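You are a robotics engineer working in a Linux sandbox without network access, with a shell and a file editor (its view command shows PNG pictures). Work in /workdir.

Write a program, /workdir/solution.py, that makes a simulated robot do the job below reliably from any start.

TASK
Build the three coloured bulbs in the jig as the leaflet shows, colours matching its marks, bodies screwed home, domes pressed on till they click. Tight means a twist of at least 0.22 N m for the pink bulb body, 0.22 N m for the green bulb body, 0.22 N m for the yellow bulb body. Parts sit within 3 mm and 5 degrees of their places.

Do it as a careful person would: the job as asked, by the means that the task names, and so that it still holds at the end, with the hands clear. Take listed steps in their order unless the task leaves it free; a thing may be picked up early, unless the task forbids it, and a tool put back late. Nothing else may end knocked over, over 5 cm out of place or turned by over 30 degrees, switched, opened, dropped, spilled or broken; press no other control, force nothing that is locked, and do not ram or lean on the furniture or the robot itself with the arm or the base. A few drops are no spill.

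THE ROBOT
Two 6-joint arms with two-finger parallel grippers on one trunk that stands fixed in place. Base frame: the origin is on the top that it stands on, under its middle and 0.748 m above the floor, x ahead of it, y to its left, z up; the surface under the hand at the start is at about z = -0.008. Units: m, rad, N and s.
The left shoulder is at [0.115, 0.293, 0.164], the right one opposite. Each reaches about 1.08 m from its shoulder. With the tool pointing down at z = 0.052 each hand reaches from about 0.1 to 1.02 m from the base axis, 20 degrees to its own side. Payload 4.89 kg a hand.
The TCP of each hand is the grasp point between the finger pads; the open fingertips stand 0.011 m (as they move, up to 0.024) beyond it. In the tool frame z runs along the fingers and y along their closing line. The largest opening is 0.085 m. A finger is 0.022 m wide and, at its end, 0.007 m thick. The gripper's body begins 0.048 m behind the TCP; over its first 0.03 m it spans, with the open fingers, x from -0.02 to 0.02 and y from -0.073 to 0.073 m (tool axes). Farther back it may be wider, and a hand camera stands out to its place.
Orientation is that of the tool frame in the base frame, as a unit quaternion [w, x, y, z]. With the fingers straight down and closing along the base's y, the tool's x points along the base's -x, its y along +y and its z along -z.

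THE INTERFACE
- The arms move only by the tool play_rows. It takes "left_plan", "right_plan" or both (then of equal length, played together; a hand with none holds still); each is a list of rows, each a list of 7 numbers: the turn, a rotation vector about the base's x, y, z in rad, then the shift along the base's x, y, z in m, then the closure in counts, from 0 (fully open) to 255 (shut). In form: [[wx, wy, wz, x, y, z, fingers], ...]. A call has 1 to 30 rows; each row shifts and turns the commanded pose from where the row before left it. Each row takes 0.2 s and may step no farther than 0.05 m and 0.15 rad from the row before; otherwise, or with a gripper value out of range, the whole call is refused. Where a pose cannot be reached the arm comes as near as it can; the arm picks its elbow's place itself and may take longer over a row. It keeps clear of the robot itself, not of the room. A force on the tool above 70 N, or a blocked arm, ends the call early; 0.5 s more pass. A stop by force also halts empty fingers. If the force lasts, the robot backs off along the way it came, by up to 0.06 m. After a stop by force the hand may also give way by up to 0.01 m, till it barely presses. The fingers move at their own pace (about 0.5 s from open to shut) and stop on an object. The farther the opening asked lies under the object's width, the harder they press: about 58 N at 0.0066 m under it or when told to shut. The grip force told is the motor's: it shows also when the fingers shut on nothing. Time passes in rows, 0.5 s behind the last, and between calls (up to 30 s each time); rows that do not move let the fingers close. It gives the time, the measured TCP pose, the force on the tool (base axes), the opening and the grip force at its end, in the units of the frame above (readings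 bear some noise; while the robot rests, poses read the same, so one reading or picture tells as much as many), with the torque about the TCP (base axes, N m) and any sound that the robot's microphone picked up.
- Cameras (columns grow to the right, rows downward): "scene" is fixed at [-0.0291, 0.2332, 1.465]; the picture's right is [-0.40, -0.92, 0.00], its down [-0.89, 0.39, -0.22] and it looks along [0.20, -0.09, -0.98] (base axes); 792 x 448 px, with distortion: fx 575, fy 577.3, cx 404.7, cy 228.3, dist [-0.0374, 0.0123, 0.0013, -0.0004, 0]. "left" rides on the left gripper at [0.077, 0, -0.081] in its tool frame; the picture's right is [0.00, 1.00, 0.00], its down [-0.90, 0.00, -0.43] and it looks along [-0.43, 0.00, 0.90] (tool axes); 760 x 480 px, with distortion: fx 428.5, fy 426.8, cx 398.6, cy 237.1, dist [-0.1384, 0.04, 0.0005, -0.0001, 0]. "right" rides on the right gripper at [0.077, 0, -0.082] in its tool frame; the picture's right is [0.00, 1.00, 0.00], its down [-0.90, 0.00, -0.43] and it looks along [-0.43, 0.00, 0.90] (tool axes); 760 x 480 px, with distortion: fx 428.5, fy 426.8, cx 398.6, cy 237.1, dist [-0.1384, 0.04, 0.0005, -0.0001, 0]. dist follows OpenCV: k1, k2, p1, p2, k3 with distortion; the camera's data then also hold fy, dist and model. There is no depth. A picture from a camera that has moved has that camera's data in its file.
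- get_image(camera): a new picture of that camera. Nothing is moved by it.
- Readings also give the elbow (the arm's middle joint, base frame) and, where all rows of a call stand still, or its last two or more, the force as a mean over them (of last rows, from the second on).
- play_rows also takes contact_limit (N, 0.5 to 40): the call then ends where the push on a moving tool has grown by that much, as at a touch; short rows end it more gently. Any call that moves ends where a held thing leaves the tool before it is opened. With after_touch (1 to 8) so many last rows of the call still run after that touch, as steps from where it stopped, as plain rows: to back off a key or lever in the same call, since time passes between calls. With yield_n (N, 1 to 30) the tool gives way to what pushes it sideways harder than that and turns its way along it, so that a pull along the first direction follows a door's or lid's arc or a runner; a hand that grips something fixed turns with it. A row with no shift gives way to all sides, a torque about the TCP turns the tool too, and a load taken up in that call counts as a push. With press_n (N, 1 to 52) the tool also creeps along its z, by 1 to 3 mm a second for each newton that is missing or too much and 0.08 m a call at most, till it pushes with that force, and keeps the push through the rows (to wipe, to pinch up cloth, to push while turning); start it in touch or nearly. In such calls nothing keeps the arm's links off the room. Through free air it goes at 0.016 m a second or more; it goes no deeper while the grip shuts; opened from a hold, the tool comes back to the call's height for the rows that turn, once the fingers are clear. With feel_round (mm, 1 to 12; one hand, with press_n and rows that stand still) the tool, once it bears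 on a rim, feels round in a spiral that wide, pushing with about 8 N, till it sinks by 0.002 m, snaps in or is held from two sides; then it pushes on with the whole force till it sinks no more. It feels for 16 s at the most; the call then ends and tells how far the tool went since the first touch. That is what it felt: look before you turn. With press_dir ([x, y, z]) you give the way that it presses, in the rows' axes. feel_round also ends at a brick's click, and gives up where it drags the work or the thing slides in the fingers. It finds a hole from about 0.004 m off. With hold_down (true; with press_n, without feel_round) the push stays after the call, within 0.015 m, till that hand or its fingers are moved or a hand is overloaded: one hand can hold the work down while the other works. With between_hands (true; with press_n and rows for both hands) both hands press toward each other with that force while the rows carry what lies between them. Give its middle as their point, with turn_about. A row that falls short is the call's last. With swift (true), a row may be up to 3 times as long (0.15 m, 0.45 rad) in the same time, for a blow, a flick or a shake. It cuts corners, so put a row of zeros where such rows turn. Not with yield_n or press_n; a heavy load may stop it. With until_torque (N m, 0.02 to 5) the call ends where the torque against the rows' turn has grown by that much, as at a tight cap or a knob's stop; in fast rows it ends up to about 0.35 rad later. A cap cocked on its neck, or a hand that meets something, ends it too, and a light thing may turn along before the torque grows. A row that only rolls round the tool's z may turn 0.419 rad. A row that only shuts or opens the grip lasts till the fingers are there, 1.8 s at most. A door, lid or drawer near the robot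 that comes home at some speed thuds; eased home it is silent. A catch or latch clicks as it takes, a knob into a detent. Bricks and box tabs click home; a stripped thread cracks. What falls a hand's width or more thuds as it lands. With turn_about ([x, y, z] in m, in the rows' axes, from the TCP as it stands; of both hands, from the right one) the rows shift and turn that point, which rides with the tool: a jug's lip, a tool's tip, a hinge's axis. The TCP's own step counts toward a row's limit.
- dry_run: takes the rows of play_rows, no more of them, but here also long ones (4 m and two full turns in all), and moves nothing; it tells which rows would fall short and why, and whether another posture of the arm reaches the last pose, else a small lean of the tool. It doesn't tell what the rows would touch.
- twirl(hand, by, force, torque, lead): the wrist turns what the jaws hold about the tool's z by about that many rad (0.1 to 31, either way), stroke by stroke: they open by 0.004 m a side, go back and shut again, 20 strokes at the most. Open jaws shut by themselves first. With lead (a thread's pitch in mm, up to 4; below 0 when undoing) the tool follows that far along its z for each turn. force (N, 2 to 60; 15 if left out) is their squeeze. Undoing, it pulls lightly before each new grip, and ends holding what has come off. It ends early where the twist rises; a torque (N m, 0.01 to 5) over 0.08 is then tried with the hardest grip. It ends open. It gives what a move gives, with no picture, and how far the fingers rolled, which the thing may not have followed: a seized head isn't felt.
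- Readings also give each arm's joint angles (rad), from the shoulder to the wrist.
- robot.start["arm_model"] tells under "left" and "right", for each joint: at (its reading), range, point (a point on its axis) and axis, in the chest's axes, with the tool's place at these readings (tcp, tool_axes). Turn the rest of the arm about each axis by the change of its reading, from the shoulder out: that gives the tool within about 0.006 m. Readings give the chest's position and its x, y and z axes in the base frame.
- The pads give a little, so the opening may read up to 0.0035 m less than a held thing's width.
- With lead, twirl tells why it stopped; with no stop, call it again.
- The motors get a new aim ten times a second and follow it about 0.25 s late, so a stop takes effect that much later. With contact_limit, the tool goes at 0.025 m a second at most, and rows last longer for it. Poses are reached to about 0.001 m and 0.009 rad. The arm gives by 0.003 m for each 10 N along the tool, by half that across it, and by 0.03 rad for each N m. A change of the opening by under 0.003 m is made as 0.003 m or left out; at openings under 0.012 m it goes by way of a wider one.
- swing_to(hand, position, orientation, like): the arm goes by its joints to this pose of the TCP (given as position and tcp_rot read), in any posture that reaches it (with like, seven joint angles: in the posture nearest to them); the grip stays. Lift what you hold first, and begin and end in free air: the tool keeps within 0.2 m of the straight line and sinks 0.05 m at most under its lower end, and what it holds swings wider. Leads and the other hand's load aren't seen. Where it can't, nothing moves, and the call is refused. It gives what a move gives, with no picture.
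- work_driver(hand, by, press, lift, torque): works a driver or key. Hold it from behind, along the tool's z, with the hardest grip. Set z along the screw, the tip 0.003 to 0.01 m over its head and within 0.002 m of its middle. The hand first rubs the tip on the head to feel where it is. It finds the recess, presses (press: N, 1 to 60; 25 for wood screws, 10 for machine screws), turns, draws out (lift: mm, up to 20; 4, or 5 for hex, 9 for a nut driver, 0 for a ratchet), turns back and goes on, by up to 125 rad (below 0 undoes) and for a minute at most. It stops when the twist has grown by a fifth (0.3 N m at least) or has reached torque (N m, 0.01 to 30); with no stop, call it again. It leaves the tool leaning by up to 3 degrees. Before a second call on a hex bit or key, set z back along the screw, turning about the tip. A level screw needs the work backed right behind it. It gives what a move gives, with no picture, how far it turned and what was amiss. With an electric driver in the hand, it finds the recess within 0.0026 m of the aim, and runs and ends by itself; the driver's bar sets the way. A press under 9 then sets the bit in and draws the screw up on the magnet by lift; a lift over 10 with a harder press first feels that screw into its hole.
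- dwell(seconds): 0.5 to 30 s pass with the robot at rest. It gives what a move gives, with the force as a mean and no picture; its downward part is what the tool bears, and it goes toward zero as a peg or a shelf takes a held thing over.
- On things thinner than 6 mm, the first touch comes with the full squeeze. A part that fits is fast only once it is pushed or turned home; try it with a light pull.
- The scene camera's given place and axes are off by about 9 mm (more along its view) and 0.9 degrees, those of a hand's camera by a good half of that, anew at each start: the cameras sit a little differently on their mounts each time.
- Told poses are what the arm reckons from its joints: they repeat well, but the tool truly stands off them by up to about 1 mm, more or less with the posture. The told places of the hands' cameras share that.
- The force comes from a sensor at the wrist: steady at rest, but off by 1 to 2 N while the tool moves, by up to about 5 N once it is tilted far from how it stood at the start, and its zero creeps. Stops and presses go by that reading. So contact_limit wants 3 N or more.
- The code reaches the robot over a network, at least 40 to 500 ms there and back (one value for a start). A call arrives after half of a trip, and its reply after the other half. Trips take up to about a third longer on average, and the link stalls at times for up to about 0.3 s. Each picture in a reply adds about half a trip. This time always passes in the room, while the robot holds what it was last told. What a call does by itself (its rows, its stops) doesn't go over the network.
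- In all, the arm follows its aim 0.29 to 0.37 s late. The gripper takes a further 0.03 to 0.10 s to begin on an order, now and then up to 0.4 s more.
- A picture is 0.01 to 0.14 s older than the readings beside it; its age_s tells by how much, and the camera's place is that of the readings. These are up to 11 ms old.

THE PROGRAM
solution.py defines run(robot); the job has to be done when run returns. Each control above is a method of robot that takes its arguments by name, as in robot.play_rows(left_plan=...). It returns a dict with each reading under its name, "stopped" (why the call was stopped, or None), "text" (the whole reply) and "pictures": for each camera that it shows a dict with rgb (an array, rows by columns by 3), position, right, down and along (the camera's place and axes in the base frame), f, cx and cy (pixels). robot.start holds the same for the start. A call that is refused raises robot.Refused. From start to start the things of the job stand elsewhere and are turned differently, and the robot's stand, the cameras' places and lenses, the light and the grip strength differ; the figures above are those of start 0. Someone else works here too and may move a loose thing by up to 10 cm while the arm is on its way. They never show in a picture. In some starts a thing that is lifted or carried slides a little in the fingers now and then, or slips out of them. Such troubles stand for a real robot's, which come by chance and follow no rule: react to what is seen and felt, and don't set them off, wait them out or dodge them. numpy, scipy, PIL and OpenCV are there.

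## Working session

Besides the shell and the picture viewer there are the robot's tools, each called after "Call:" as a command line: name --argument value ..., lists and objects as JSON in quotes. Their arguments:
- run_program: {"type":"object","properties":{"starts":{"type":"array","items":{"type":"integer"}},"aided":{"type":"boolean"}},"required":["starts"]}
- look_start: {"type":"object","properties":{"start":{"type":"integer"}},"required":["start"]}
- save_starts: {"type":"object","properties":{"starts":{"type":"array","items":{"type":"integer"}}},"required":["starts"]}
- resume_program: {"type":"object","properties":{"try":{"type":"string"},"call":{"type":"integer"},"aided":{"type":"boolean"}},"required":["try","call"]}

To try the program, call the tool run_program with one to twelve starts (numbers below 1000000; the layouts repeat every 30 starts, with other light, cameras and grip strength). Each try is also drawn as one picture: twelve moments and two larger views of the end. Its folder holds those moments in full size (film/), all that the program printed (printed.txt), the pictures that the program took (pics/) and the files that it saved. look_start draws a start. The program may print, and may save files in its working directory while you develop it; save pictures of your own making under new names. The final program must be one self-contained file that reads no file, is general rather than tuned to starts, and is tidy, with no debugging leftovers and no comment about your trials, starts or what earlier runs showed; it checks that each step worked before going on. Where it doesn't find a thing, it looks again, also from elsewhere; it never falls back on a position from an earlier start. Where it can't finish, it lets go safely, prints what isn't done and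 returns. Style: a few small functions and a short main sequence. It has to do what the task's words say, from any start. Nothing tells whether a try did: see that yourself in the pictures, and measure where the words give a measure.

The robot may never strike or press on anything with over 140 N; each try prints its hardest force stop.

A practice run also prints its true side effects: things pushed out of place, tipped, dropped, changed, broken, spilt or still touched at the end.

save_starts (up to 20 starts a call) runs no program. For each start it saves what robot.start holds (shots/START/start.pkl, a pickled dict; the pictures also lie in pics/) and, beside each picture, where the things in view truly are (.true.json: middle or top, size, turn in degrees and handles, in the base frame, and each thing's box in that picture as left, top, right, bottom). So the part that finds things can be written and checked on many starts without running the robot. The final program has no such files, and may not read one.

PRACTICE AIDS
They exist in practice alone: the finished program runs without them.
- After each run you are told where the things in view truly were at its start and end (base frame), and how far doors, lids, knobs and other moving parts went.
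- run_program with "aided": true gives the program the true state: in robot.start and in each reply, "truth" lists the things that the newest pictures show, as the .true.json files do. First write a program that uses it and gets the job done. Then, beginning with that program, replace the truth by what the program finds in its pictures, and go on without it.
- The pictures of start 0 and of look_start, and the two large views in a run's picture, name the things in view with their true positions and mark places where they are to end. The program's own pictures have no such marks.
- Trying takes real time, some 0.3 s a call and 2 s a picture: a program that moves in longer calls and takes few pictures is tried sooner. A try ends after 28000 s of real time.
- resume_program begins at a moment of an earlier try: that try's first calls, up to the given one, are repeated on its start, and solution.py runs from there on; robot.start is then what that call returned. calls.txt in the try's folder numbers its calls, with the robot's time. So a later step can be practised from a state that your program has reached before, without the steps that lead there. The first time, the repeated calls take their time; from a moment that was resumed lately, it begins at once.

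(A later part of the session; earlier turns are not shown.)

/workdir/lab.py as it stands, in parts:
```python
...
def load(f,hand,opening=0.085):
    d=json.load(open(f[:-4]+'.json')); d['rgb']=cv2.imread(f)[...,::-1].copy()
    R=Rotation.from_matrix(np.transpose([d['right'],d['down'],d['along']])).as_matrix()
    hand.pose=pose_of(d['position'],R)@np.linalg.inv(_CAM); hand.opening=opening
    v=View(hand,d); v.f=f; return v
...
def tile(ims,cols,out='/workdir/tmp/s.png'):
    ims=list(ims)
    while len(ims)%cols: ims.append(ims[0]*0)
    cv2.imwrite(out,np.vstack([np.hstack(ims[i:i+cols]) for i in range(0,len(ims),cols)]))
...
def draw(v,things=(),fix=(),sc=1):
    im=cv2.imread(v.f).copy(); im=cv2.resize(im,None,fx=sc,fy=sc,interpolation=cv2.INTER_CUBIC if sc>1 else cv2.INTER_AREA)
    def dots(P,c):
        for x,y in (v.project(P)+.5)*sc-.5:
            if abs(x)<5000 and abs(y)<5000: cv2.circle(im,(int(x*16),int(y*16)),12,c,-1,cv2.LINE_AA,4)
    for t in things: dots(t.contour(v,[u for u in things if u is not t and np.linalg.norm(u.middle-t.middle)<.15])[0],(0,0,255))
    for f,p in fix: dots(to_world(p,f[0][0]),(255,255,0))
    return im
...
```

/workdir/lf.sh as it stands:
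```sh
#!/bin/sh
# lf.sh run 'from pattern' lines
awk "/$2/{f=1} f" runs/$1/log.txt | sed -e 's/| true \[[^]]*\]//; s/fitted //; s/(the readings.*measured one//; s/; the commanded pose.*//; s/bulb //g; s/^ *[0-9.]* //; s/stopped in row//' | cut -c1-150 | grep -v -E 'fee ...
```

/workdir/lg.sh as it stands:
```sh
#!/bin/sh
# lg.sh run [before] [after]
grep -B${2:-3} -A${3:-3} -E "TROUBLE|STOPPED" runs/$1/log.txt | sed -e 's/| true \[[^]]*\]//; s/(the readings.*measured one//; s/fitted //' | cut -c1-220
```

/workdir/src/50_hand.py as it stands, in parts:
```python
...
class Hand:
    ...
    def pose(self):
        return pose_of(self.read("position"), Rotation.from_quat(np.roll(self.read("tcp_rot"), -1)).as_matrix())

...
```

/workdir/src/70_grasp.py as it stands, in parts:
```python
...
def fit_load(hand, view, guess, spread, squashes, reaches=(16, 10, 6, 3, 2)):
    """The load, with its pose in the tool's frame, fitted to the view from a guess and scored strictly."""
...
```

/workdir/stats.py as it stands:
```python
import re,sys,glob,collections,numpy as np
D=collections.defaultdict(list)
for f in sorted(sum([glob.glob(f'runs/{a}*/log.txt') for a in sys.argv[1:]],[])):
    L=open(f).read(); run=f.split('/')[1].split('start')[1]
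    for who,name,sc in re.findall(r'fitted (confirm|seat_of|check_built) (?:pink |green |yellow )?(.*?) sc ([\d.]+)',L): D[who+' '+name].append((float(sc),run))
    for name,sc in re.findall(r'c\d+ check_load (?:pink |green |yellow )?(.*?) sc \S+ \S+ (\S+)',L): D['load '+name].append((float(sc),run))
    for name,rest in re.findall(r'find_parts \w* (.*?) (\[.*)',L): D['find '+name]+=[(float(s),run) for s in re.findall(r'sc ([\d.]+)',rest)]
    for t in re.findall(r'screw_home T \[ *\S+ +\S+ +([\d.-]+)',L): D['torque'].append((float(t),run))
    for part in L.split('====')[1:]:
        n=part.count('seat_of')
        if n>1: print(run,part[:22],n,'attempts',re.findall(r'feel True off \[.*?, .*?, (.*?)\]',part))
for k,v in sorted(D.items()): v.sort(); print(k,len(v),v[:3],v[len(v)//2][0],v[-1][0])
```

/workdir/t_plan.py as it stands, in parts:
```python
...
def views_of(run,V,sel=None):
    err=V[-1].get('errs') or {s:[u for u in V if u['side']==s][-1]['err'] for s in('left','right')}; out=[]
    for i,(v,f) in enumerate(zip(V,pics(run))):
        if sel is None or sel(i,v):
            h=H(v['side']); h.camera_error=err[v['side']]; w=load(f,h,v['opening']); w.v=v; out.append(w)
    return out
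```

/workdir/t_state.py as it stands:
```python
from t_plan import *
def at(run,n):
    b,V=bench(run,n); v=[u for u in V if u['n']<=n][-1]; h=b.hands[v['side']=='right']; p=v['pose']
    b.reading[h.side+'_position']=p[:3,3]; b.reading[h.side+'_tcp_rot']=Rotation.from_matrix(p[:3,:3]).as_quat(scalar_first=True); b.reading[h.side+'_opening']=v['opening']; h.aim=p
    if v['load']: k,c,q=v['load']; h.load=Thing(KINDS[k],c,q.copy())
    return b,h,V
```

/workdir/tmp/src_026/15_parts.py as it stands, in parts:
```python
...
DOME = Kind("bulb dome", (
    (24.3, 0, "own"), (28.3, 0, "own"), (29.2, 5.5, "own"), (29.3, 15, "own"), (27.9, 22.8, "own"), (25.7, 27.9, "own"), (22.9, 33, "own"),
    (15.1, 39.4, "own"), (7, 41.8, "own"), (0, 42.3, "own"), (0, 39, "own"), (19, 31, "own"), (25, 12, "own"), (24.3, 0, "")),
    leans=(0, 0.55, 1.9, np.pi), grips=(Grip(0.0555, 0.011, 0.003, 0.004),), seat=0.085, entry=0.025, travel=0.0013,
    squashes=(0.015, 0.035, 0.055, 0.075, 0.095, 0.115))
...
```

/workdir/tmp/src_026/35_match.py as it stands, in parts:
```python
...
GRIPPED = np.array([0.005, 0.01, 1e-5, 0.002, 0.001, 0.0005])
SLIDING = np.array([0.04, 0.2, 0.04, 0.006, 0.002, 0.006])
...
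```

Call:
run_program --starts '[30,33,35,39,52,57]' --aided true

```text
start 30: the program ran to its end; ended at 1838 s after 1622 calls; force stops 0; side effects: none; picture: runs/027_start30/film.png
truly, at the start (base frame, m): bulb driver middle [0.189, 0.095, 0.019], turned -157.0 degrees; heat sink middle [0.372, 0.377, 0.0], turned 58.0 degrees; pink light disc middle [0.19, -0.172, -0.002], turned 16.0 degrees; bulb driver middle [0.333, 0.45, 0.019], turned 172.0 degrees; heat sink middle [0.51, -0.003, 0.0], turned -33.0 degrees; green light disc middle [0.307, -0.219, -0.002], turned 131.0 degrees; bulb driver middle [0.093, 0.117, 0.019], turned 167.0 degrees; heat sink middle [0.157, 0.311, 0.0], turned -154.0 degrees; yellow light disc middle [0.199, -0.325, -0.002], turned 7.0 degrees; pink bulb body middle [0.386, 0.06, 0.029], turned -84.0 degrees; pink bulb dome middle [0.49, -0.204, 0.013], turned 168.0 degrees; green bulb body middle [0.158, 0.029, 0.023], turned 157.0 degrees; yellow bulb body middle [0.492, 0.239, 0.023], turned -120.0 degrees; yellow bulb dome middle [0.414, -0.158, 0.013], turned -77.0 degrees; leaflet middle [0.661, -0.085, 0.125], turned -102.0 degrees
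truly, at the end (base frame, m): pink bulb body middle [0.306, 0.142, 0.045], turned 56.0 degrees; pink bulb dome middle [0.306, 0.142, 0.097], turned -152.0 degrees; green bulb body middle [0.286, 0.044, 0.045], turned -9.0 degrees; green bulb dome middle [0.286, 0.044, 0.097], turned -168.0 degrees; yellow bulb body middle [0.266, -0.054, 0.045], turned 16.0 degrees; yellow bulb dome middle [0.266, -0.054, 0.097], turned -77.0 degrees
Trying again: dropped pink bulb body.
Trying again: dropped bulb driver.
Trying again: dropped heat sink.
Trying again: the heat sink is not where it was.
Trying again: dropped pink light disc.
Trying again: dropped pink bulb dome.
All three bulbs are built.
END leaflet moved 0.0 [5, 5, 5] cpu 113 wall 1435 MB 243

start 33: the program ran to its end; ended at 1486 s after 1084 calls; force stops 0; side effects: none; picture: runs/027_start33/film.png
truly, at the start (base frame, m): bulb driver middle [0.304, 0.41, 0.024], turned 115.0 degrees; heat sink middle [0.345, 0.312, 0.005], turned 15.0 degrees; pink light disc middle [0.282, -0.387, 0.003], turned 28.0 degrees; bulb driver middle [0.203, 0.042, 0.024], turned -57.0 degrees; heat sink middle [0.221, 0.281, 0.005], turned 17.0 degrees; green light disc middle [0.467, -0.094, 0.003], turned -64.0 degrees; bulb driver middle [0.285, 0.354, 0.024], turned 84.0 degrees; heat sink middle [0.476, 0.209, 0.005], turned -40.0 degrees; yellow light disc middle [0.349, -0.146, 0.003], turned 89.0 degrees; pink bulb body middle [0.148, 0.119, 0.028], turned 174.0 degrees; pink bulb dome middle [0.325, -0.255, 0.018], turned 161.0 degrees; green bulb body middle [0.176, -0.051, 0.028], turned -163.0 degrees; green bulb dome middle [0.592, -0.241, 0.018], turned 106.0 degrees; yellow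 bulb body middle [0.132, 0.277, 0.028], turned -89.0 degrees; yellow bulb dome middle [0.194, -0.167, 0.018], turned -6.0 degrees; leaflet middle [0.689, 0.138, 0.13], turned -85.0 degrees
truly, at the end (base frame, m): bulb driver middle [0.304, 0.41, 0.024], turned 115.0 degrees; heat sink middle [0.345, 0.312, 0.005], turned 15.0 degrees; bulb driver middle [0.225, -0.149, 0.007], turned 38.0 degrees; green light disc middle [0.467, -0.094, 0.003], turned -64.0 degrees; heat sink middle [0.476, 0.209, 0.005], turned -40.0 degrees; pink bulb body middle [0.289, 0.164, 0.05], turned 13.0 degrees; pink bulb dome middle [0.289, 0.164, 0.102], turned 34.0 degrees; green bulb body middle [0.305, 0.065, 0.05], turned 13.0 degrees; green bulb dome middle [0.606, -0.217, 0.018], turned 114.0 degrees; yellow bulb body middle [0.322, -0.033, 0.05], turned 45.0 degrees; yellow bulb dome middle [0.193, -0.169, 0.018], turned -6.0 degrees
Trying again: dropped pink bulb body.
Trying again: dropped bulb driver.
Giving up the green bulb: no hand can get at the bulb driver.
Giving up the yellow bulb: no hand can get at the bulb driver.
Trying again: dropped heat sink.
Trying again: dropped pink light disc.
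Trying again: dropped pink bulb dome.
Not done: the green bulb's bulb driver, the green bulb's heat sink, the green bulb's light disc, the green bulb's bulb dome, the yellow bulb's bulb driver, the yellow bulb's heat sink, the yellow bulb's light disc, the yellow bulb's bulb dome.
END leaflet moved 0.0 [5, 1, 1] cpu 66 wall 1112 MB 234

start 35: the program ran to its end; ended at 2420 s after 1644 calls; force stops 0; side effects: none; picture: runs/027_start35/film.png
truly, at the start (base frame, m): bulb driver middle [0.518, 0.156, 0.019], turned 166.0 degrees; heat sink middle [0.291, 0.428, 0.0], turned -80.0 degrees; pink light disc middle [0.176, -0.18, -0.001], turned 71.0 degrees; bulb driver middle [0.399, 0.365, 0.019], turned -67.0 degrees; heat sink middle [0.157, 0.299, 0.0], turned -101.0 degrees; green light disc middle [0.2, -0.108, -0.001], turned -135.0 degrees; bulb driver middle [0.331, 0.267, 0.019], turned -4.0 degrees; heat sink middle [0.451, 0.29, 0.0], turned 168.0 degrees; yellow light disc middle [0.218, -0.361, -0.001], turned -33.0 degrees; pink bulb body middle [0.239, 0.004, 0.024], turned -132.0 degrees; pink bulb dome middle [0.474, -0.168, 0.014], turned 168.0 degrees; green bulb body middle [0.366, -0.141, 0.024], turned 45.0 degrees; green bulb dome middle [0.363, -0.297, 0.014], turned -166.0 degrees; yellow bulb body middle [0.189, 0.194, 0.024], turned -77.0 degrees; yellow bulb dome middle [0.486, -0.314, 0.014], turned -9.0 degrees; leaflet middle [0.678, -0.093, 0.125], turned -89.0 degrees
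truly, at the end (base frame, m): pink bulb body middle [0.308, 0.111, 0.046], turned 175.0 degrees; pink bulb dome middle [0.308, 0.111, 0.098], turned -2.0 degrees; green bulb body middle [0.308, 0.011, 0.046], turned -104.0 degrees; green bulb dome middle [0.308, 0.011, 0.098], turned -122.0 degrees; yellow bulb body middle [0.307, -0.089, 0.046], turned 88.0 degrees; yellow bulb dome middle [0.307, -0.089, 0.098], turned 54.0 degrees
Trying again: dropped pink bulb body.
Trying again: the pink bulb body is not where it was.
Trying again: dropped bulb driver.
Trying again: dropped heat sink.
Trying again: dropped pink light disc.
Trying again: dropped pink bulb dome.
Trying again: the yellow bulb dome is not where it was.
All three bulbs are built.
END leaflet moved 0.0 [5, 5, 5] cpu 135 wall 1745 MB 260

start 39: the program ran to its end; ended at 1724 s after 1545 calls; force stops 0; side effects: none; picture: runs/027_start39/film.png
truly, at the start (base frame, m): bulb driver middle [0.258, -0.2, 0.019], turned -90.0 degrees; heat sink middle [0.139, -0.031, 0.0], turned 101.0 degrees; pink light disc middle [0.431, -0.478, -0.002], turned 12.0 degrees; bulb driver middle [0.463, 0.269, 0.019], turned 75.0 degrees; heat sink middle [0.128, 0.227, 0.0], turned 165.0 degrees; green light disc middle [0.239, -0.147, -0.002], turned 30.0 degrees; bulb driver middle [0.423, 0.373, 0.019], turned 150.0 degrees; heat sink middle [0.347, 0.201, 0.0], turned -165.0 degrees; yellow light disc middle [0.535, -0.266, -0.002], turned 32.0 degrees; pink bulb body middle [0.414, -0.338, 0.023], turned 156.0 degrees; pink bulb dome middle [0.577, -0.437, 0.013], turned -118.0 degrees; green bulb body middle [0.388, -0.107, 0.016], turned 80.0 degrees; green bulb dome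 middle [0.2, -0.287, 0.013], turned 136.0 degrees; yellow bulb body middle [0.279, 0.138, 0.023], turned -166.0 degrees; leaflet middle [0.675, -0.027, 0.125], turned -75.0 degrees; flex spool middle [0.847, -0.563, 0.022], turned -38.0 degrees
truly, at the end (base frame, m): heat sink middle [0.34, -0.177, 0.078], turned 105.0 degrees; bulb driver middle [0.34, -0.176, 0.067], turned 76.0 degrees; yellow light disc middle [0.34, -0.176, 0.091], turned 46.0 degrees; pink bulb body middle [0.305, 0.02, 0.045], turned 36.0 degrees; pink bulb dome middle [0.305, 0.02, 0.097], turned 60.0 degrees; green bulb body middle [0.322, -0.078, 0.045], turned 11.0 degrees; green bulb dome middle [0.322, -0.078, 0.097], turned 166.0 degrees; yellow bulb body middle [0.34, -0.177, 0.045], turned -16.0 degrees; yellow bulb dome middle [0.34, -0.177, 0.097], turned 105.0 degrees
Trying again: dropped green bulb body.
Trying again: dropped bulb driver.
Trying again: dropped heat sink.
Trying again: dropped pink light disc.
Trying again: dropped pink bulb dome.
Trying again: the yellow bulb dome is not where it was.
Trying again: something lies under the yellow bulb dome.
Trying again: the yellow bulb dome is not where it was.
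All three bulbs are built.
END leaflet moved 0.0 [5, 5, 5] cpu 155 wall 1382 MB 267

start 52: the program ran to its end; ended at 1849 s after 1560 calls; force stops 0; side effects: none; picture: runs/027_start52/film.png
truly, at the start (base frame, m): bulb driver middle [0.327, 0.05, 0.024], turned 36.0 degrees; heat sink middle [0.396, 0.032, 0.005], turned 85.0 degrees; pink light disc middle [0.125, -0.212, 0.004], turned 31.0 degrees; bulb driver middle [0.102, -0.089, 0.024], turned 38.0 degrees; heat sink middle [0.484, -0.025, 0.005], turned -48.0 degrees; green light disc middle [0.397, -0.26, 0.004], turned -78.0 degrees; bulb driver middle [0.387, 0.219, 0.024], turned -161.0 degrees; heat sink middle [0.077, 0.11, 0.005], turned 141.0 degrees; yellow light disc middle [0.453, -0.417, 0.004], turned 122.0 degrees; pink bulb body middle [0.212, -0.199, 0.029], turned -116.0 degrees; pink bulb dome middle [0.273, -0.566, 0.019], turned 152.0 degrees; green bulb body middle [0.599, -0.4, 0.029], turned 34.0 degrees; green bulb dome middle [0.413, -0.625, 0.019], turned 40.0 degrees; yellow bulb body middle [0.305, -0.367, 0.029], turned 37.0 degrees; yellow bulb dome middle [0.175, -0.65, 0.019], turned -157.0 degrees; leaflet middle [0.648, -0.084, 0.13], turned -81.0 degrees
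truly, at the end (base frame, m): bulb driver middle [0.302, -0.075, 0.072], turned 55.0 degrees; heat sink middle [0.315, -0.174, 0.083], turned 71.0 degrees; pink light disc middle [0.302, -0.075, 0.097], turned 178.0 degrees; bulb driver middle [0.315, -0.174, 0.072], turned -7.0 degrees; heat sink middle [0.302, -0.076, 0.083], turned -48.0 degrees; green light disc middle [0.315, -0.174, 0.097], turned 27.0 degrees; heat sink middle [0.329, -0.273, 0.083], turned 156.0 degrees; yellow light disc middle [0.329, -0.273, 0.097], turned 137.0 degrees; pink bulb body middle [0.302, -0.075, 0.051], turned 9.0 degrees; pink bulb dome middle [0.302, -0.075, 0.103], turned 28.0 degrees; green bulb body middle [0.315, -0.174, 0.051], turned -116.0 degrees; green bulb dome middle [0.315, -0.174, 0.103], turned 115.0 degrees; yellow bulb body middle [0.329, -0.273, 0.051], turned -144.0 degrees; yellow bulb dome middle [0.329, -0.273, 0.103], turned -109.0 degrees
Trying again: dropped pink bulb body.
Trying again: dropped bulb driver.
Trying again: dropped heat sink.
Trying again: dropped pink light disc.
Trying again: dropped pink bulb dome.
All three bulbs are built.
END leaflet moved 0.0 [5, 5, 5] cpu 101 wall 1439 MB 250

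start 57: the program ran to its end; ended at 2245 s after 1814 calls; force stops 0; side effects: none; picture: runs/027_start57/film.png
truly, at the start (base frame, m): bulb driver middle [0.456, 0.323, 0.025], turned -94.0 degrees; heat sink middle [0.318, 0.406, 0.006], turned 33.0 degrees; pink light disc middle [0.159, -0.082, 0.004], turned -81.0 degrees; bulb driver middle [0.118, 0.216, 0.025], turned 58.0 degrees; heat sink middle [0.258, 0.288, 0.006], turned -143.0 degrees; green light disc middle [0.286, -0.338, 0.004], turned -97.0 degrees; bulb driver middle [0.184, 0.282, 0.025], turned 123.0 degrees; heat sink middle [0.221, 0.139, 0.006], turned 116.0 degrees; yellow light disc middle [0.417, -0.197, 0.004], turned -146.0 degrees; pink bulb body middle [0.239, -0.168, 0.029], turned -120.0 degrees; pink bulb dome middle [0.55, -0.295, 0.019], turned -61.0 degrees; green bulb body middle [0.174, -0.004, 0.029], turned -170.0 degrees; green bulb dome middle [0.13, -0.253, 0.019], turned -119.0 degrees; yellow bulb body middle [0.524, -0.072, 0.029], turned 55.0 degrees; yellow bulb dome middle [0.435, -0.287, 0.019], turned 161.0 degrees; leaflet middle [0.699, 0.008, 0.131], turned -88.0 degrees
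truly, at the end (base frame, m): bulb driver middle [0.3, -0.105, 0.073], turned -157.0 degrees; heat sink middle [0.3, -0.105, 0.084], turned 3.0 degrees; yellow light disc middle [0.3, -0.104, 0.097], turned -129.0 degrees; pink bulb body middle [0.308, 0.095, 0.051], turned 163.0 degrees; pink bulb dome middle [0.308, 0.095, 0.104], turned 153.0 degrees; green bulb body middle [0.304, -0.005, 0.051], turned -6.0 degrees; green bulb dome middle [0.304, -0.005, 0.104], turned -90.0 degrees; yellow bulb body middle [0.3, -0.104, 0.051], turned -125.0 degrees; yellow bulb dome middle [0.3, -0.104, 0.104], turned -169.0 degrees
Trying again: dropped pink bulb body.
Trying again: the green bulb body is not where it was.
Trying again: dropped bulb driver.
Trying again: the left arm can't follow a move.
Trying again: dropped heat sink.
Trying again: dropped pink light disc.
Trying again: the pink light disc slipped out of the left hand.
Trying again: the pink bulb dome slipped out of the right hand.
Trying again: dropped pink bulb dome.
All three bulbs are built.
END leaflet moved 0.0 [5, 5, 5] cpu 167 wall 1686 MB 262
```

```bash
cd /workdir; cp -r src tmp/src_027; python - 027 < stats.py; for s in 39 57; do echo == $s; ./lg.sh 027_start$s 4 2 | grep -v -E "DROP|dropped" | cut -c1-200 | tail -48; done
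```

```text
check_built bulb body 18 [(0.79, '35'), (0.79, '35'), (0.79, '57')] 0.83 0.86
check_built bulb dome 32 [(0.86, '52'), (0.87, '39'), (0.87, '39')] 0.89 0.9
check_built bulb driver 16 [(0.83, '39'), (0.83, '52'), (0.84, '39')] 0.85 0.87
check_built heat sink 16 [(0.57, '30'), (0.62, '52'), (0.64, '39')] 0.71 0.8
check_built light disc 16 [(0.78, '52'), (0.81, '33'), (0.82, '52')] 0.85 0.9
confirm bulb body 68 [(0.02, '57'), (0.11, '35'), (0.51, '57')] 0.81 0.9
confirm bulb dome 77 [(0.14, '35'), (0.15, '39'), (0.69, '57')] 0.9 0.9
confirm bulb driver 59 [(0.82, '30'), (0.82, '57'), (0.82, '57')] 0.85 0.89
confirm heat sink 55 [(0.1, '30'), (0.71, '52'), (0.74, '30')] 0.85 0.91
confirm light disc 50 [(0.82, '57'), (0.83, '57'), (0.83, '57')] 0.87 0.91
find bulb body 26 [(0.69, '35'), (0.69, '39'), (0.69, '57')] 0.79 0.89
find bulb dome 28 [(0.74, '39'), (0.76, '30'), (0.78, '33')] 0.9 0.97
find bulb driver 26 [(0.77, '39'), (0.79, '57'), (0.81, '57')] 0.87 0.95
find heat sink 25 [(0.58, '39'), (0.62, '57'), (0.64, '35')] 0.7 0.83
find light disc 25 [(0.7, '57'), (0.75, '52'), (0.75, '57')] 0.84 0.93
load bulb body 34 [(0.5, '57'), (0.51, '57'), (0.56, '33')] 0.67 0.77
load bulb dome 41 [(0.66, '33'), (0.7, '30'), (0.7, '33')] 0.82 0.86
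load bulb driver 29 [(0.66, '52'), (0.69, '39'), (0.69, '57')] 0.77 0.81
load heat sink 24 [(0.66, '30'), (0.66, '52'), (0.7, '52')] 0.77 0.82
load light disc 19 [(0.59, '52'), (0.6, '57'), (0.61, '35')] 0.67 0.75
seat_of bulb body 64 [(0.73, '35'), (0.74, '30'), (0.75, '39')] 0.82 0.88
seat_of socket 18 [(0.71, '39'), (0.71, '57'), (0.72, '35')] 0.77 0.85
torque 18 [(0.42, '30'), (0.43, '35'), (0.44, '57')] 0.56 0.92
== 39
 1335.2 c1211 plan_grasp ==== pink bulb dome [ 0.236 -0.425  0.013] left tilt 10 open 0.077
 1363.3 c1226 confirm pink bulb dome sc 0.81 d [2.3, 0.5, -0.1] lean 179.4  tilt 180 err [0.3, 1.0, 0.2]
 1368.0 c1230 feel False off [0.7, -0.3, -0.0] F [ 0.  -1.   0.1]
 1368.0 c1231 confirm pink bulb dome sc 0.83 d [0.2, -0.1, 0.0] lean 179.7  tilt 180 err [0.5, 0.9, 0.2]
 1368.0 c1233 STOPPED stopped in row 1 (left hand): the held thing left the tool; the commanded pose is now the measured one
 1371.2 c1235 close_on 0.0521 2.1
 1374.0 c1238 feel False off [-0.2, 0.0, -0.4] F [ 0.3 -1.6 -0.6]
--
 1547.7 c1384 feel True off [0.8, -0.3, 5.4] F [ 0.  -0.7  0.7]
 1552.1 c1391 check_built green bulb dome sc 0.89 d [1.3, -0.3, -0.3] lean 0.2  tilt 0 err [1.1, -0.0, -0.4]
 1552.1 c1391 plan_grasp ==== yellow bulb dome [ 0.229 -0.473  0.013] right tilt 18 open 0.077
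 1572.8 c1402 confirm yellow bulb dome sc 0.15 d [-1.8, -3.0, -0.0] lean 0.0  tilt 0 err [4.3, 2.2, 0.2]
 1572.8 c1402 TROUBLE in take_hold : the yellow bulb dome is not where it was [] [([0.247, -0.484, 0.068], 0.0779, 0.1)]
 1590.3 c1421 find_parts yellow bulb dome [ 0.222 -0.478  0.014] 0 sc 0.93
 1590.3 c1421 plan_grasp ==== yellow bulb dome [ 0.222 -0.478  0.013] right tilt 27 open 0.077
--
 1606.7 c1439 feel False off [0.0, -0.5, -0.3] F [ 2.6 -0.9  1. ]
 1606.7 c1440 check_load yellow bulb dome sc 0.75 0.78 0.84 lean 35.1 0.0521 6.0  tilt 0 err [-3.6, 0.2, -4.6]
 1613.0 c1444 check_load yellow bulb dome sc 0.81 0.80 0.82 lean 0.1 0.0525 6.5  tilt 35 err [-5.6, 0.3, -2.1]
 1620.4 c1448 feel True off [0.1, -0.5, 1.7] F [ 4.2 -2.4  3.8]
 1623.0 c1450 TROUBLE in set_down : something lies under the yellow bulb dome [] [([0.396, -0.509, 0.055], 0.0525, 6.5)]
 1623.0 c1451 check_load yellow bulb dome sc 0.78 0.80 0.84 lean 3.6 0.0525 6.5  tilt 33 err [-5.7, 0.1, -1.7]
 1628.7 c1455 check_load yellow bulb dome sc 0.82 0.82 0.85 lean 0.3 0.0525 6.5  tilt 29 err [-5.2, 0.5, -2.2]
 1635.9 c1459 feel False off [-0.2, 0.5, 0.8] F [ 2.7 -2.3  7. ]
 1637.5 c1461 feel True off [-0.4, 0.5, 6.6] F [ 4.3 -2.4  3.3]
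 1641.5 c1465 plan_grasp ==== yellow bulb dome [ 0.41  -0.51   0.013] right tilt 0 open 0.077
 1646.8 c1471 confirm yellow bulb dome sc 0.90 d [7.1, -0.0, 0.0] lean 0.0  tilt 0 err [0.1, -0.0, 0.2]
 1646.8 c1471 TROUBLE in take_hold : the yellow bulb dome is not where it was [] [([0.41, -0.51, 0.072], 0.0779, 0.1)]
 1664.5 c1490 find_parts yellow bulb dome [ 0.417 -0.51   0.014] 0 sc 0.95
 1664.5 c1490 plan_grasp ==== yellow bulb dome [ 0.417 -0.51   0.013] right tilt 0 open 0.077
== 57
  450.9 c355 screw_home T [-0.05 -0.04  0.63] F [-0.1  0.  -0.3]
  454.9 c360 check_built pink bulb body sc 0.79 d [-0.4, 0.3, 0.1] lean 0.2  tilt 0 err [-0.1, -0.1, -0.4]
  454.9 c360 plan_grasp ==== green bulb body [ 0.175 -0.005  0.029] left tilt 0 open 0.077
  483.1 c376 confirm green bulb body sc 0.02 d [0.4, 0.6, -0.0] lean 0.0  tilt 74 err [29.9, -64.4, 10.7]
  483.1 c376 TROUBLE in take_hold : the green bulb body is not where it was [] [([0.174, -0.005, 0.101], 0.0772, 0.0)]
  512.9 c401 find_parts green bulb body [0.145 0.061 0.017] 73 sc 0.74
  512.9 c401 plan_grasp ==== green bulb body [0.145 0.061 0.017] right tilt 37 open 0.077
--
  943.1 c770 HEARD heard: thud 1
  981.5 c799 find_parts  bulb driver [0.141 0.089 0.008] 90 sc 0.95
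  981.5 c799 plan_grasp ==== bulb driver [0.141 0.089 0.008] left tilt 54 open 0.041
 1012.8 c814 confirm bulb driver sc 0.85 d [-0.4, 0.7, -0.1] lean 91.0  tilt 90 err [0.4, 0.4, -0.1]
 1014.7 c817 TROUBLE in feel : the left arm can't follow a move [] [([0.119, 0.099, 0.037], 0.042, 0.1)]
 1034.5 c836 find_parts  bulb driver [0.14  0.089 0.009] 90 sc 0.87
 1034.5 c836 plan_grasp ==== bulb driver [0.14  0.089 0.009] left tilt 54 open 0.041
--
 1557.4 c1260 confirm pink light disc sc 0.83 d [-0.1, 0.7, 0.3] lean 179.3 
 1561.8 c1264 feel False off [0.0, 0.9, -0.0] F [-0.1  1.7  0. ]
 1561.8 c1265 confirm pink light disc sc 0.86 d [-0.3, 0.0, -0.2] lean 179.4 
 1564.8 c1269 close_on 0.0389 70.3
 1567.3 c1272 TROUBLE in feel : the pink light disc slipped out of the left hand [] [([0.08, 0.019, 0.05], 0.0293, 0.5)]
 1601.7 c1297 find_parts pink light disc [0.072 0.032 0.005] 177 sc 0.70
 1601.7 c1297 plan_grasp ==== pink light disc [0.072 0.032 0.005] left tilt 38 open 0.062
--
 1831.6 c1486 confirm pink bulb dome sc 0.90 d [0.3, 0.9, 0.0] lean 0.0  tilt 0 err [-0.1, 0.1, -0.1]
 1836.8 c1490 feel False off [0.1, 0.5, 0.5] F [-1.4  0.7 -0.1]
 1836.8 c1491 confirm pink bulb dome sc 0.90 d [-0.0, -0.0, 0.0] lean 0.0  tilt 0 err [-0.1, 0.1, -0.1]
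 1840.4 c1495 close_on 0.0524 6.2
 1842.6 c1498 TROUBLE in feel : the pink bulb dome slipped out of the right hand [] [([0.55, -0.295, 0.05], 0.052, 0.6)]
 1849.0 c1508 HEARD heard: thud 21
 1867.8 c1521 find_parts pink bulb dome [ 0.319 -0.24   0.02 ] 0 sc 0.93
```

```bash
cd /workdir && ./lf.sh 027_start57 'c147[0-9] plan_grasp|c146[0-9] plan_grasp' 22; awk '$1>=1490 && $1<=1510' runs/027_start57/calls.txt | cut -c1-260 | head -30; head -3 runs/027_start57/calls.txt | cut -c1-200
```

```text
1490 1836.8 s play_rows
1491 1837.0 s get_image
1492 1837.3 s dry_run
1493 1839.1 s play_rows
1494 1839.2 s dry_run
1495 1840.4 s play_rows
1496 1840.7 s dry_run
1497 1840.8 s dry_run
1498 1842.6 s play_rows
1499 1842.8 s dry_run
1500 1844.0 s play_rows
1501 1844.2 s dry_run
1502 1846.9 s play_rows
1503 1847.1 s dry_run
1504 1847.3 s dry_run
1505 1849.0 s play_rows
1506 1849.3 s dry_run
1507 1849.5 s dry_run
1508 1854.4 s play_rows
1509 1854.6 s get_image
1510 1854.9 s dry_run
1 0.1 s dry_run
2 1.6 s play_rows
3 1.7 s dry_run
```

```bash
cd /workdir && grep -n "c14[6-9][0-9] \|c15[0-4][0-9] " runs/027_start57/log.txt | cut -c1-230; python - <<'EOF'
import pickle,numpy as np
V=pickle.load(open('/workdir/runs/027_start57/views.pkl','rb'))
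for v in V:
    if 1470<v['n']<1545: print(v['n'],v['side'],v['pose'][:3,3].round(3),v['opening'],[(t['centre'],t['tilt']) for t in v['truth'] if t['name']=='pink bulb dome'])
EOF
ls runs/027_start57/pics | grep -E "^1(4[89]|5[012])" | grep png; ls runs/027_start57/pics | tail -3
```

```text
273: 1807.9 c1462 close_on 0.0175 63.8
274: 1810.4 c1465 feel False off [0.1, -0.3, 0.0] F [-0.8  0.  -1.2]
275: 1814.0 c1469 check_load yellow light disc sc 0.69 0.69 0.70 lean 0.3 0.0175 63.2 | true [0.311, -0.099, 0.127] tilt 0 err [0.3, 0.2, -0.5]
276: 1814.0 c1469 fitted seat_of yellow bulb body sc 0.78 d [0.1, 0.1, -0.0] lean 0.0 | true [0.3, -0.104, 0.051] tilt 0 err [0.4, -0.9, -0.5]
277: 1818.7 c1473 feel False off [0.0, 0.2, 0.4] F [-0.1  1.5 -0.7]
278: 1821.1 c1475 feel True off [0.4, 0.5, 5.9] F [-1.1  1.4  0.5]
279: 1825.0 c1480 fitted check_built yellow light disc sc 0.86 d [0.4, 0.3, -0.3] lean 0.1 | true [0.3, -0.104, 0.097] tilt 0 err [0.7, -0.6, -0.5]
280: 1825.0 c1480 plan_grasp ==== pink bulb dome [ 0.55  -0.296  0.019] right tilt 0 open 0.077
281: 1831.6 c1486 fitted confirm pink bulb dome sc 0.90 d [0.3, 0.9, 0.0] lean 0.0 | true [0.55, -0.295, 0.019] tilt 0 err [-0.1, 0.1, -0.1]
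282: 1836.8 c1490 feel False off [0.1, 0.5, 0.5] F [-1.4  0.7 -0.1]
283: 1836.8 c1491 fitted confirm pink bulb dome sc 0.90 d [-0.0, -0.0, 0.0] lean 0.0 | true [0.55, -0.295, 0.019] tilt 0 err [-0.1, 0.1, -0.1]
284: 1840.4 c1495 close_on 0.0524 6.2
285: 1842.6 c1498 TROUBLE in feel : the pink bulb dome slipped out of the right hand [] [([0.55, -0.295, 0.05], 0.052, 0.6)]
286: 1849.0 c1508 HEARD heard: thud 21
287: 1867.8 c1521 find_parts pink bulb dome [ 0.319 -0.24   0.02 ] 0 sc 0.93
288: 1867.8 c1521 plan_grasp ==== pink bulb dome [ 0.319 -0.24   0.019] right tilt 0 open 0.077
289: 1875.4 c1527 fitted confirm pink bulb dome sc 0.90 d [0.5, 0.1, 0.0] lean 0.0 | true [0.32, -0.239, 0.019] tilt 0 err [-0.1, -0.6, -0.1]
290: 1880.6 c1531 feel False off [0.3, -0.0, -0.0] F [-0.8  0.4 -0.3]
291: 1880.6 c1532 fitted confirm pink bulb dome sc 0.90 d [0.1, 0.1, 0.0] lean 0.0 | true [0.32, -0.239, 0.019] tilt 0 err [-0.1, -0.5, -0.1]
292: 1883.6 c1536 close_on 0.052 3.9
293: 1885.9 c1539 feel False off [-0.4, -0.3, 0.7] F [ 0.   1.3 -1.2]
294: 1891.2 c1542 DROP pink bulb dome 2.0 [ 0.41  -0.39   0.165]
295: 1891.2 c1544 HEARD heard: thud 1
1480 right [ 0.3   -0.104  0.162] 0.0295 [([0.55, -0.295, 0.019], 0)]
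1486 right [ 0.55  -0.296  0.076] 0.078 [([0.55, -0.295, 0.019], 0)]
1491 right [ 0.55  -0.294  0.026] 0.078 [([0.55, -0.295, 0.019], 0)]
1509 right [ 0.597 -0.251  0.215] 0.0643 [([0.32, -0.239, 0.019], 0)]
1513 right [ 0.504 -0.248  0.215] 0.0643 [([0.32, -0.239, 0.019], 0)]
1517 right [ 0.504 -0.341  0.215] 0.0643 [([0.32, -0.239, 0.019], 0)]
1521 right [ 0.598 -0.338  0.215] 0.0643 [([0.32, -0.239, 0.019], 0)]
1527 right [ 0.319 -0.24   0.076] 0.0785 [([0.32, -0.239, 0.019], 0)]
1532 right [ 0.32  -0.24   0.025] 0.0785 [([0.32, -0.239, 0.019], 0)]
1480_left.png
148_right.png
1491_left.png
1502_left.png
1515_right.png
1520_right.png
979_right.png
990_right.json
990_right.png
```

```bash
cd /workdir && grep "c14[2-4][0-9] " runs/027_start39/log.txt | cut -c1-200; cat > tmp/x.py <<'EOF'
from t_state import *
run='027_start39'
b,h,V=at(run,1440)
ims=[]
for w in views_of(run,V,lambda i,v:1425<v['n']<=1440):
    print(w.v['n'])
    t=replace(h.load,pose=h.pose@h.load.pose)
    if w.v['n']==1440:
        ims.append(draw(w,[t]))
        old=h.load.pose.copy(); h.grip=DOME.grips[0]
        for sp in (GRIPPED,SLIDING):
            s=fit_load(h,w,old,sp,DOME.squashes); print(s.score,s.middle-h.load.middle)
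        ims.append(draw(w,[replace(s,pose=h.pose@s.pose)]))
    else: ims.append(draw(w))
tile(ims,2)
EOF
python - < tmp/x.py
```

```text
 1590.3 c1421 find_parts yellow bulb dome [ 0.222 -0.478  0.014] 0 sc 0.93
 1590.3 c1421 plan_grasp ==== yellow bulb dome [ 0.222 -0.478  0.013] right tilt 27 open 0.077
 1597.2 c1427 fitted confirm yellow bulb dome sc 0.89 d [0.9, -0.2, -0.0] lean 0.0 | true [0.223, -0.478, 0.013] tilt 0 err [-0.1, -0.5, 0.2]
 1601.9 c1431 feel False off [0.0, -0.7, 0.3] F [ 2.2 -0.5  1.7]
 1601.9 c1432 fitted confirm yellow bulb dome sc 0.89 d [0.2, 0.1, 0.0] lean 0.0 | true [0.223, -0.478, 0.013] tilt 0 err [0.1, -0.4, 0.2]
 1604.6 c1436 close_on 0.0525 6.8
 1606.7 c1439 feel False off [0.0, -0.5, -0.3] F [ 2.6 -0.9  1. ]
 1606.7 c1440 check_load yellow bulb dome sc 0.75 0.78 0.84 lean 35.1 0.0521 6.0 | true [0.222, -0.479, 0.037] tilt 0 err [-3.6, 0.2, -4.6]
 1613.0 c1444 check_load yellow bulb dome sc 0.81 0.80 0.82 lean 0.1 0.0525 6.5 | true [0.386, -0.511, 0.045] tilt 35 err [-5.6, 0.3, -2.1]
 1620.4 c1448 feel True off [0.1, -0.5, 1.7] F [ 4.2 -2.4  3.8]
1427
1432
1440
0.7370157915873361 [0.0007 0.0003 0.0001]
0.7633499024608985 [-0.0001  0.0003  0.0007]
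```

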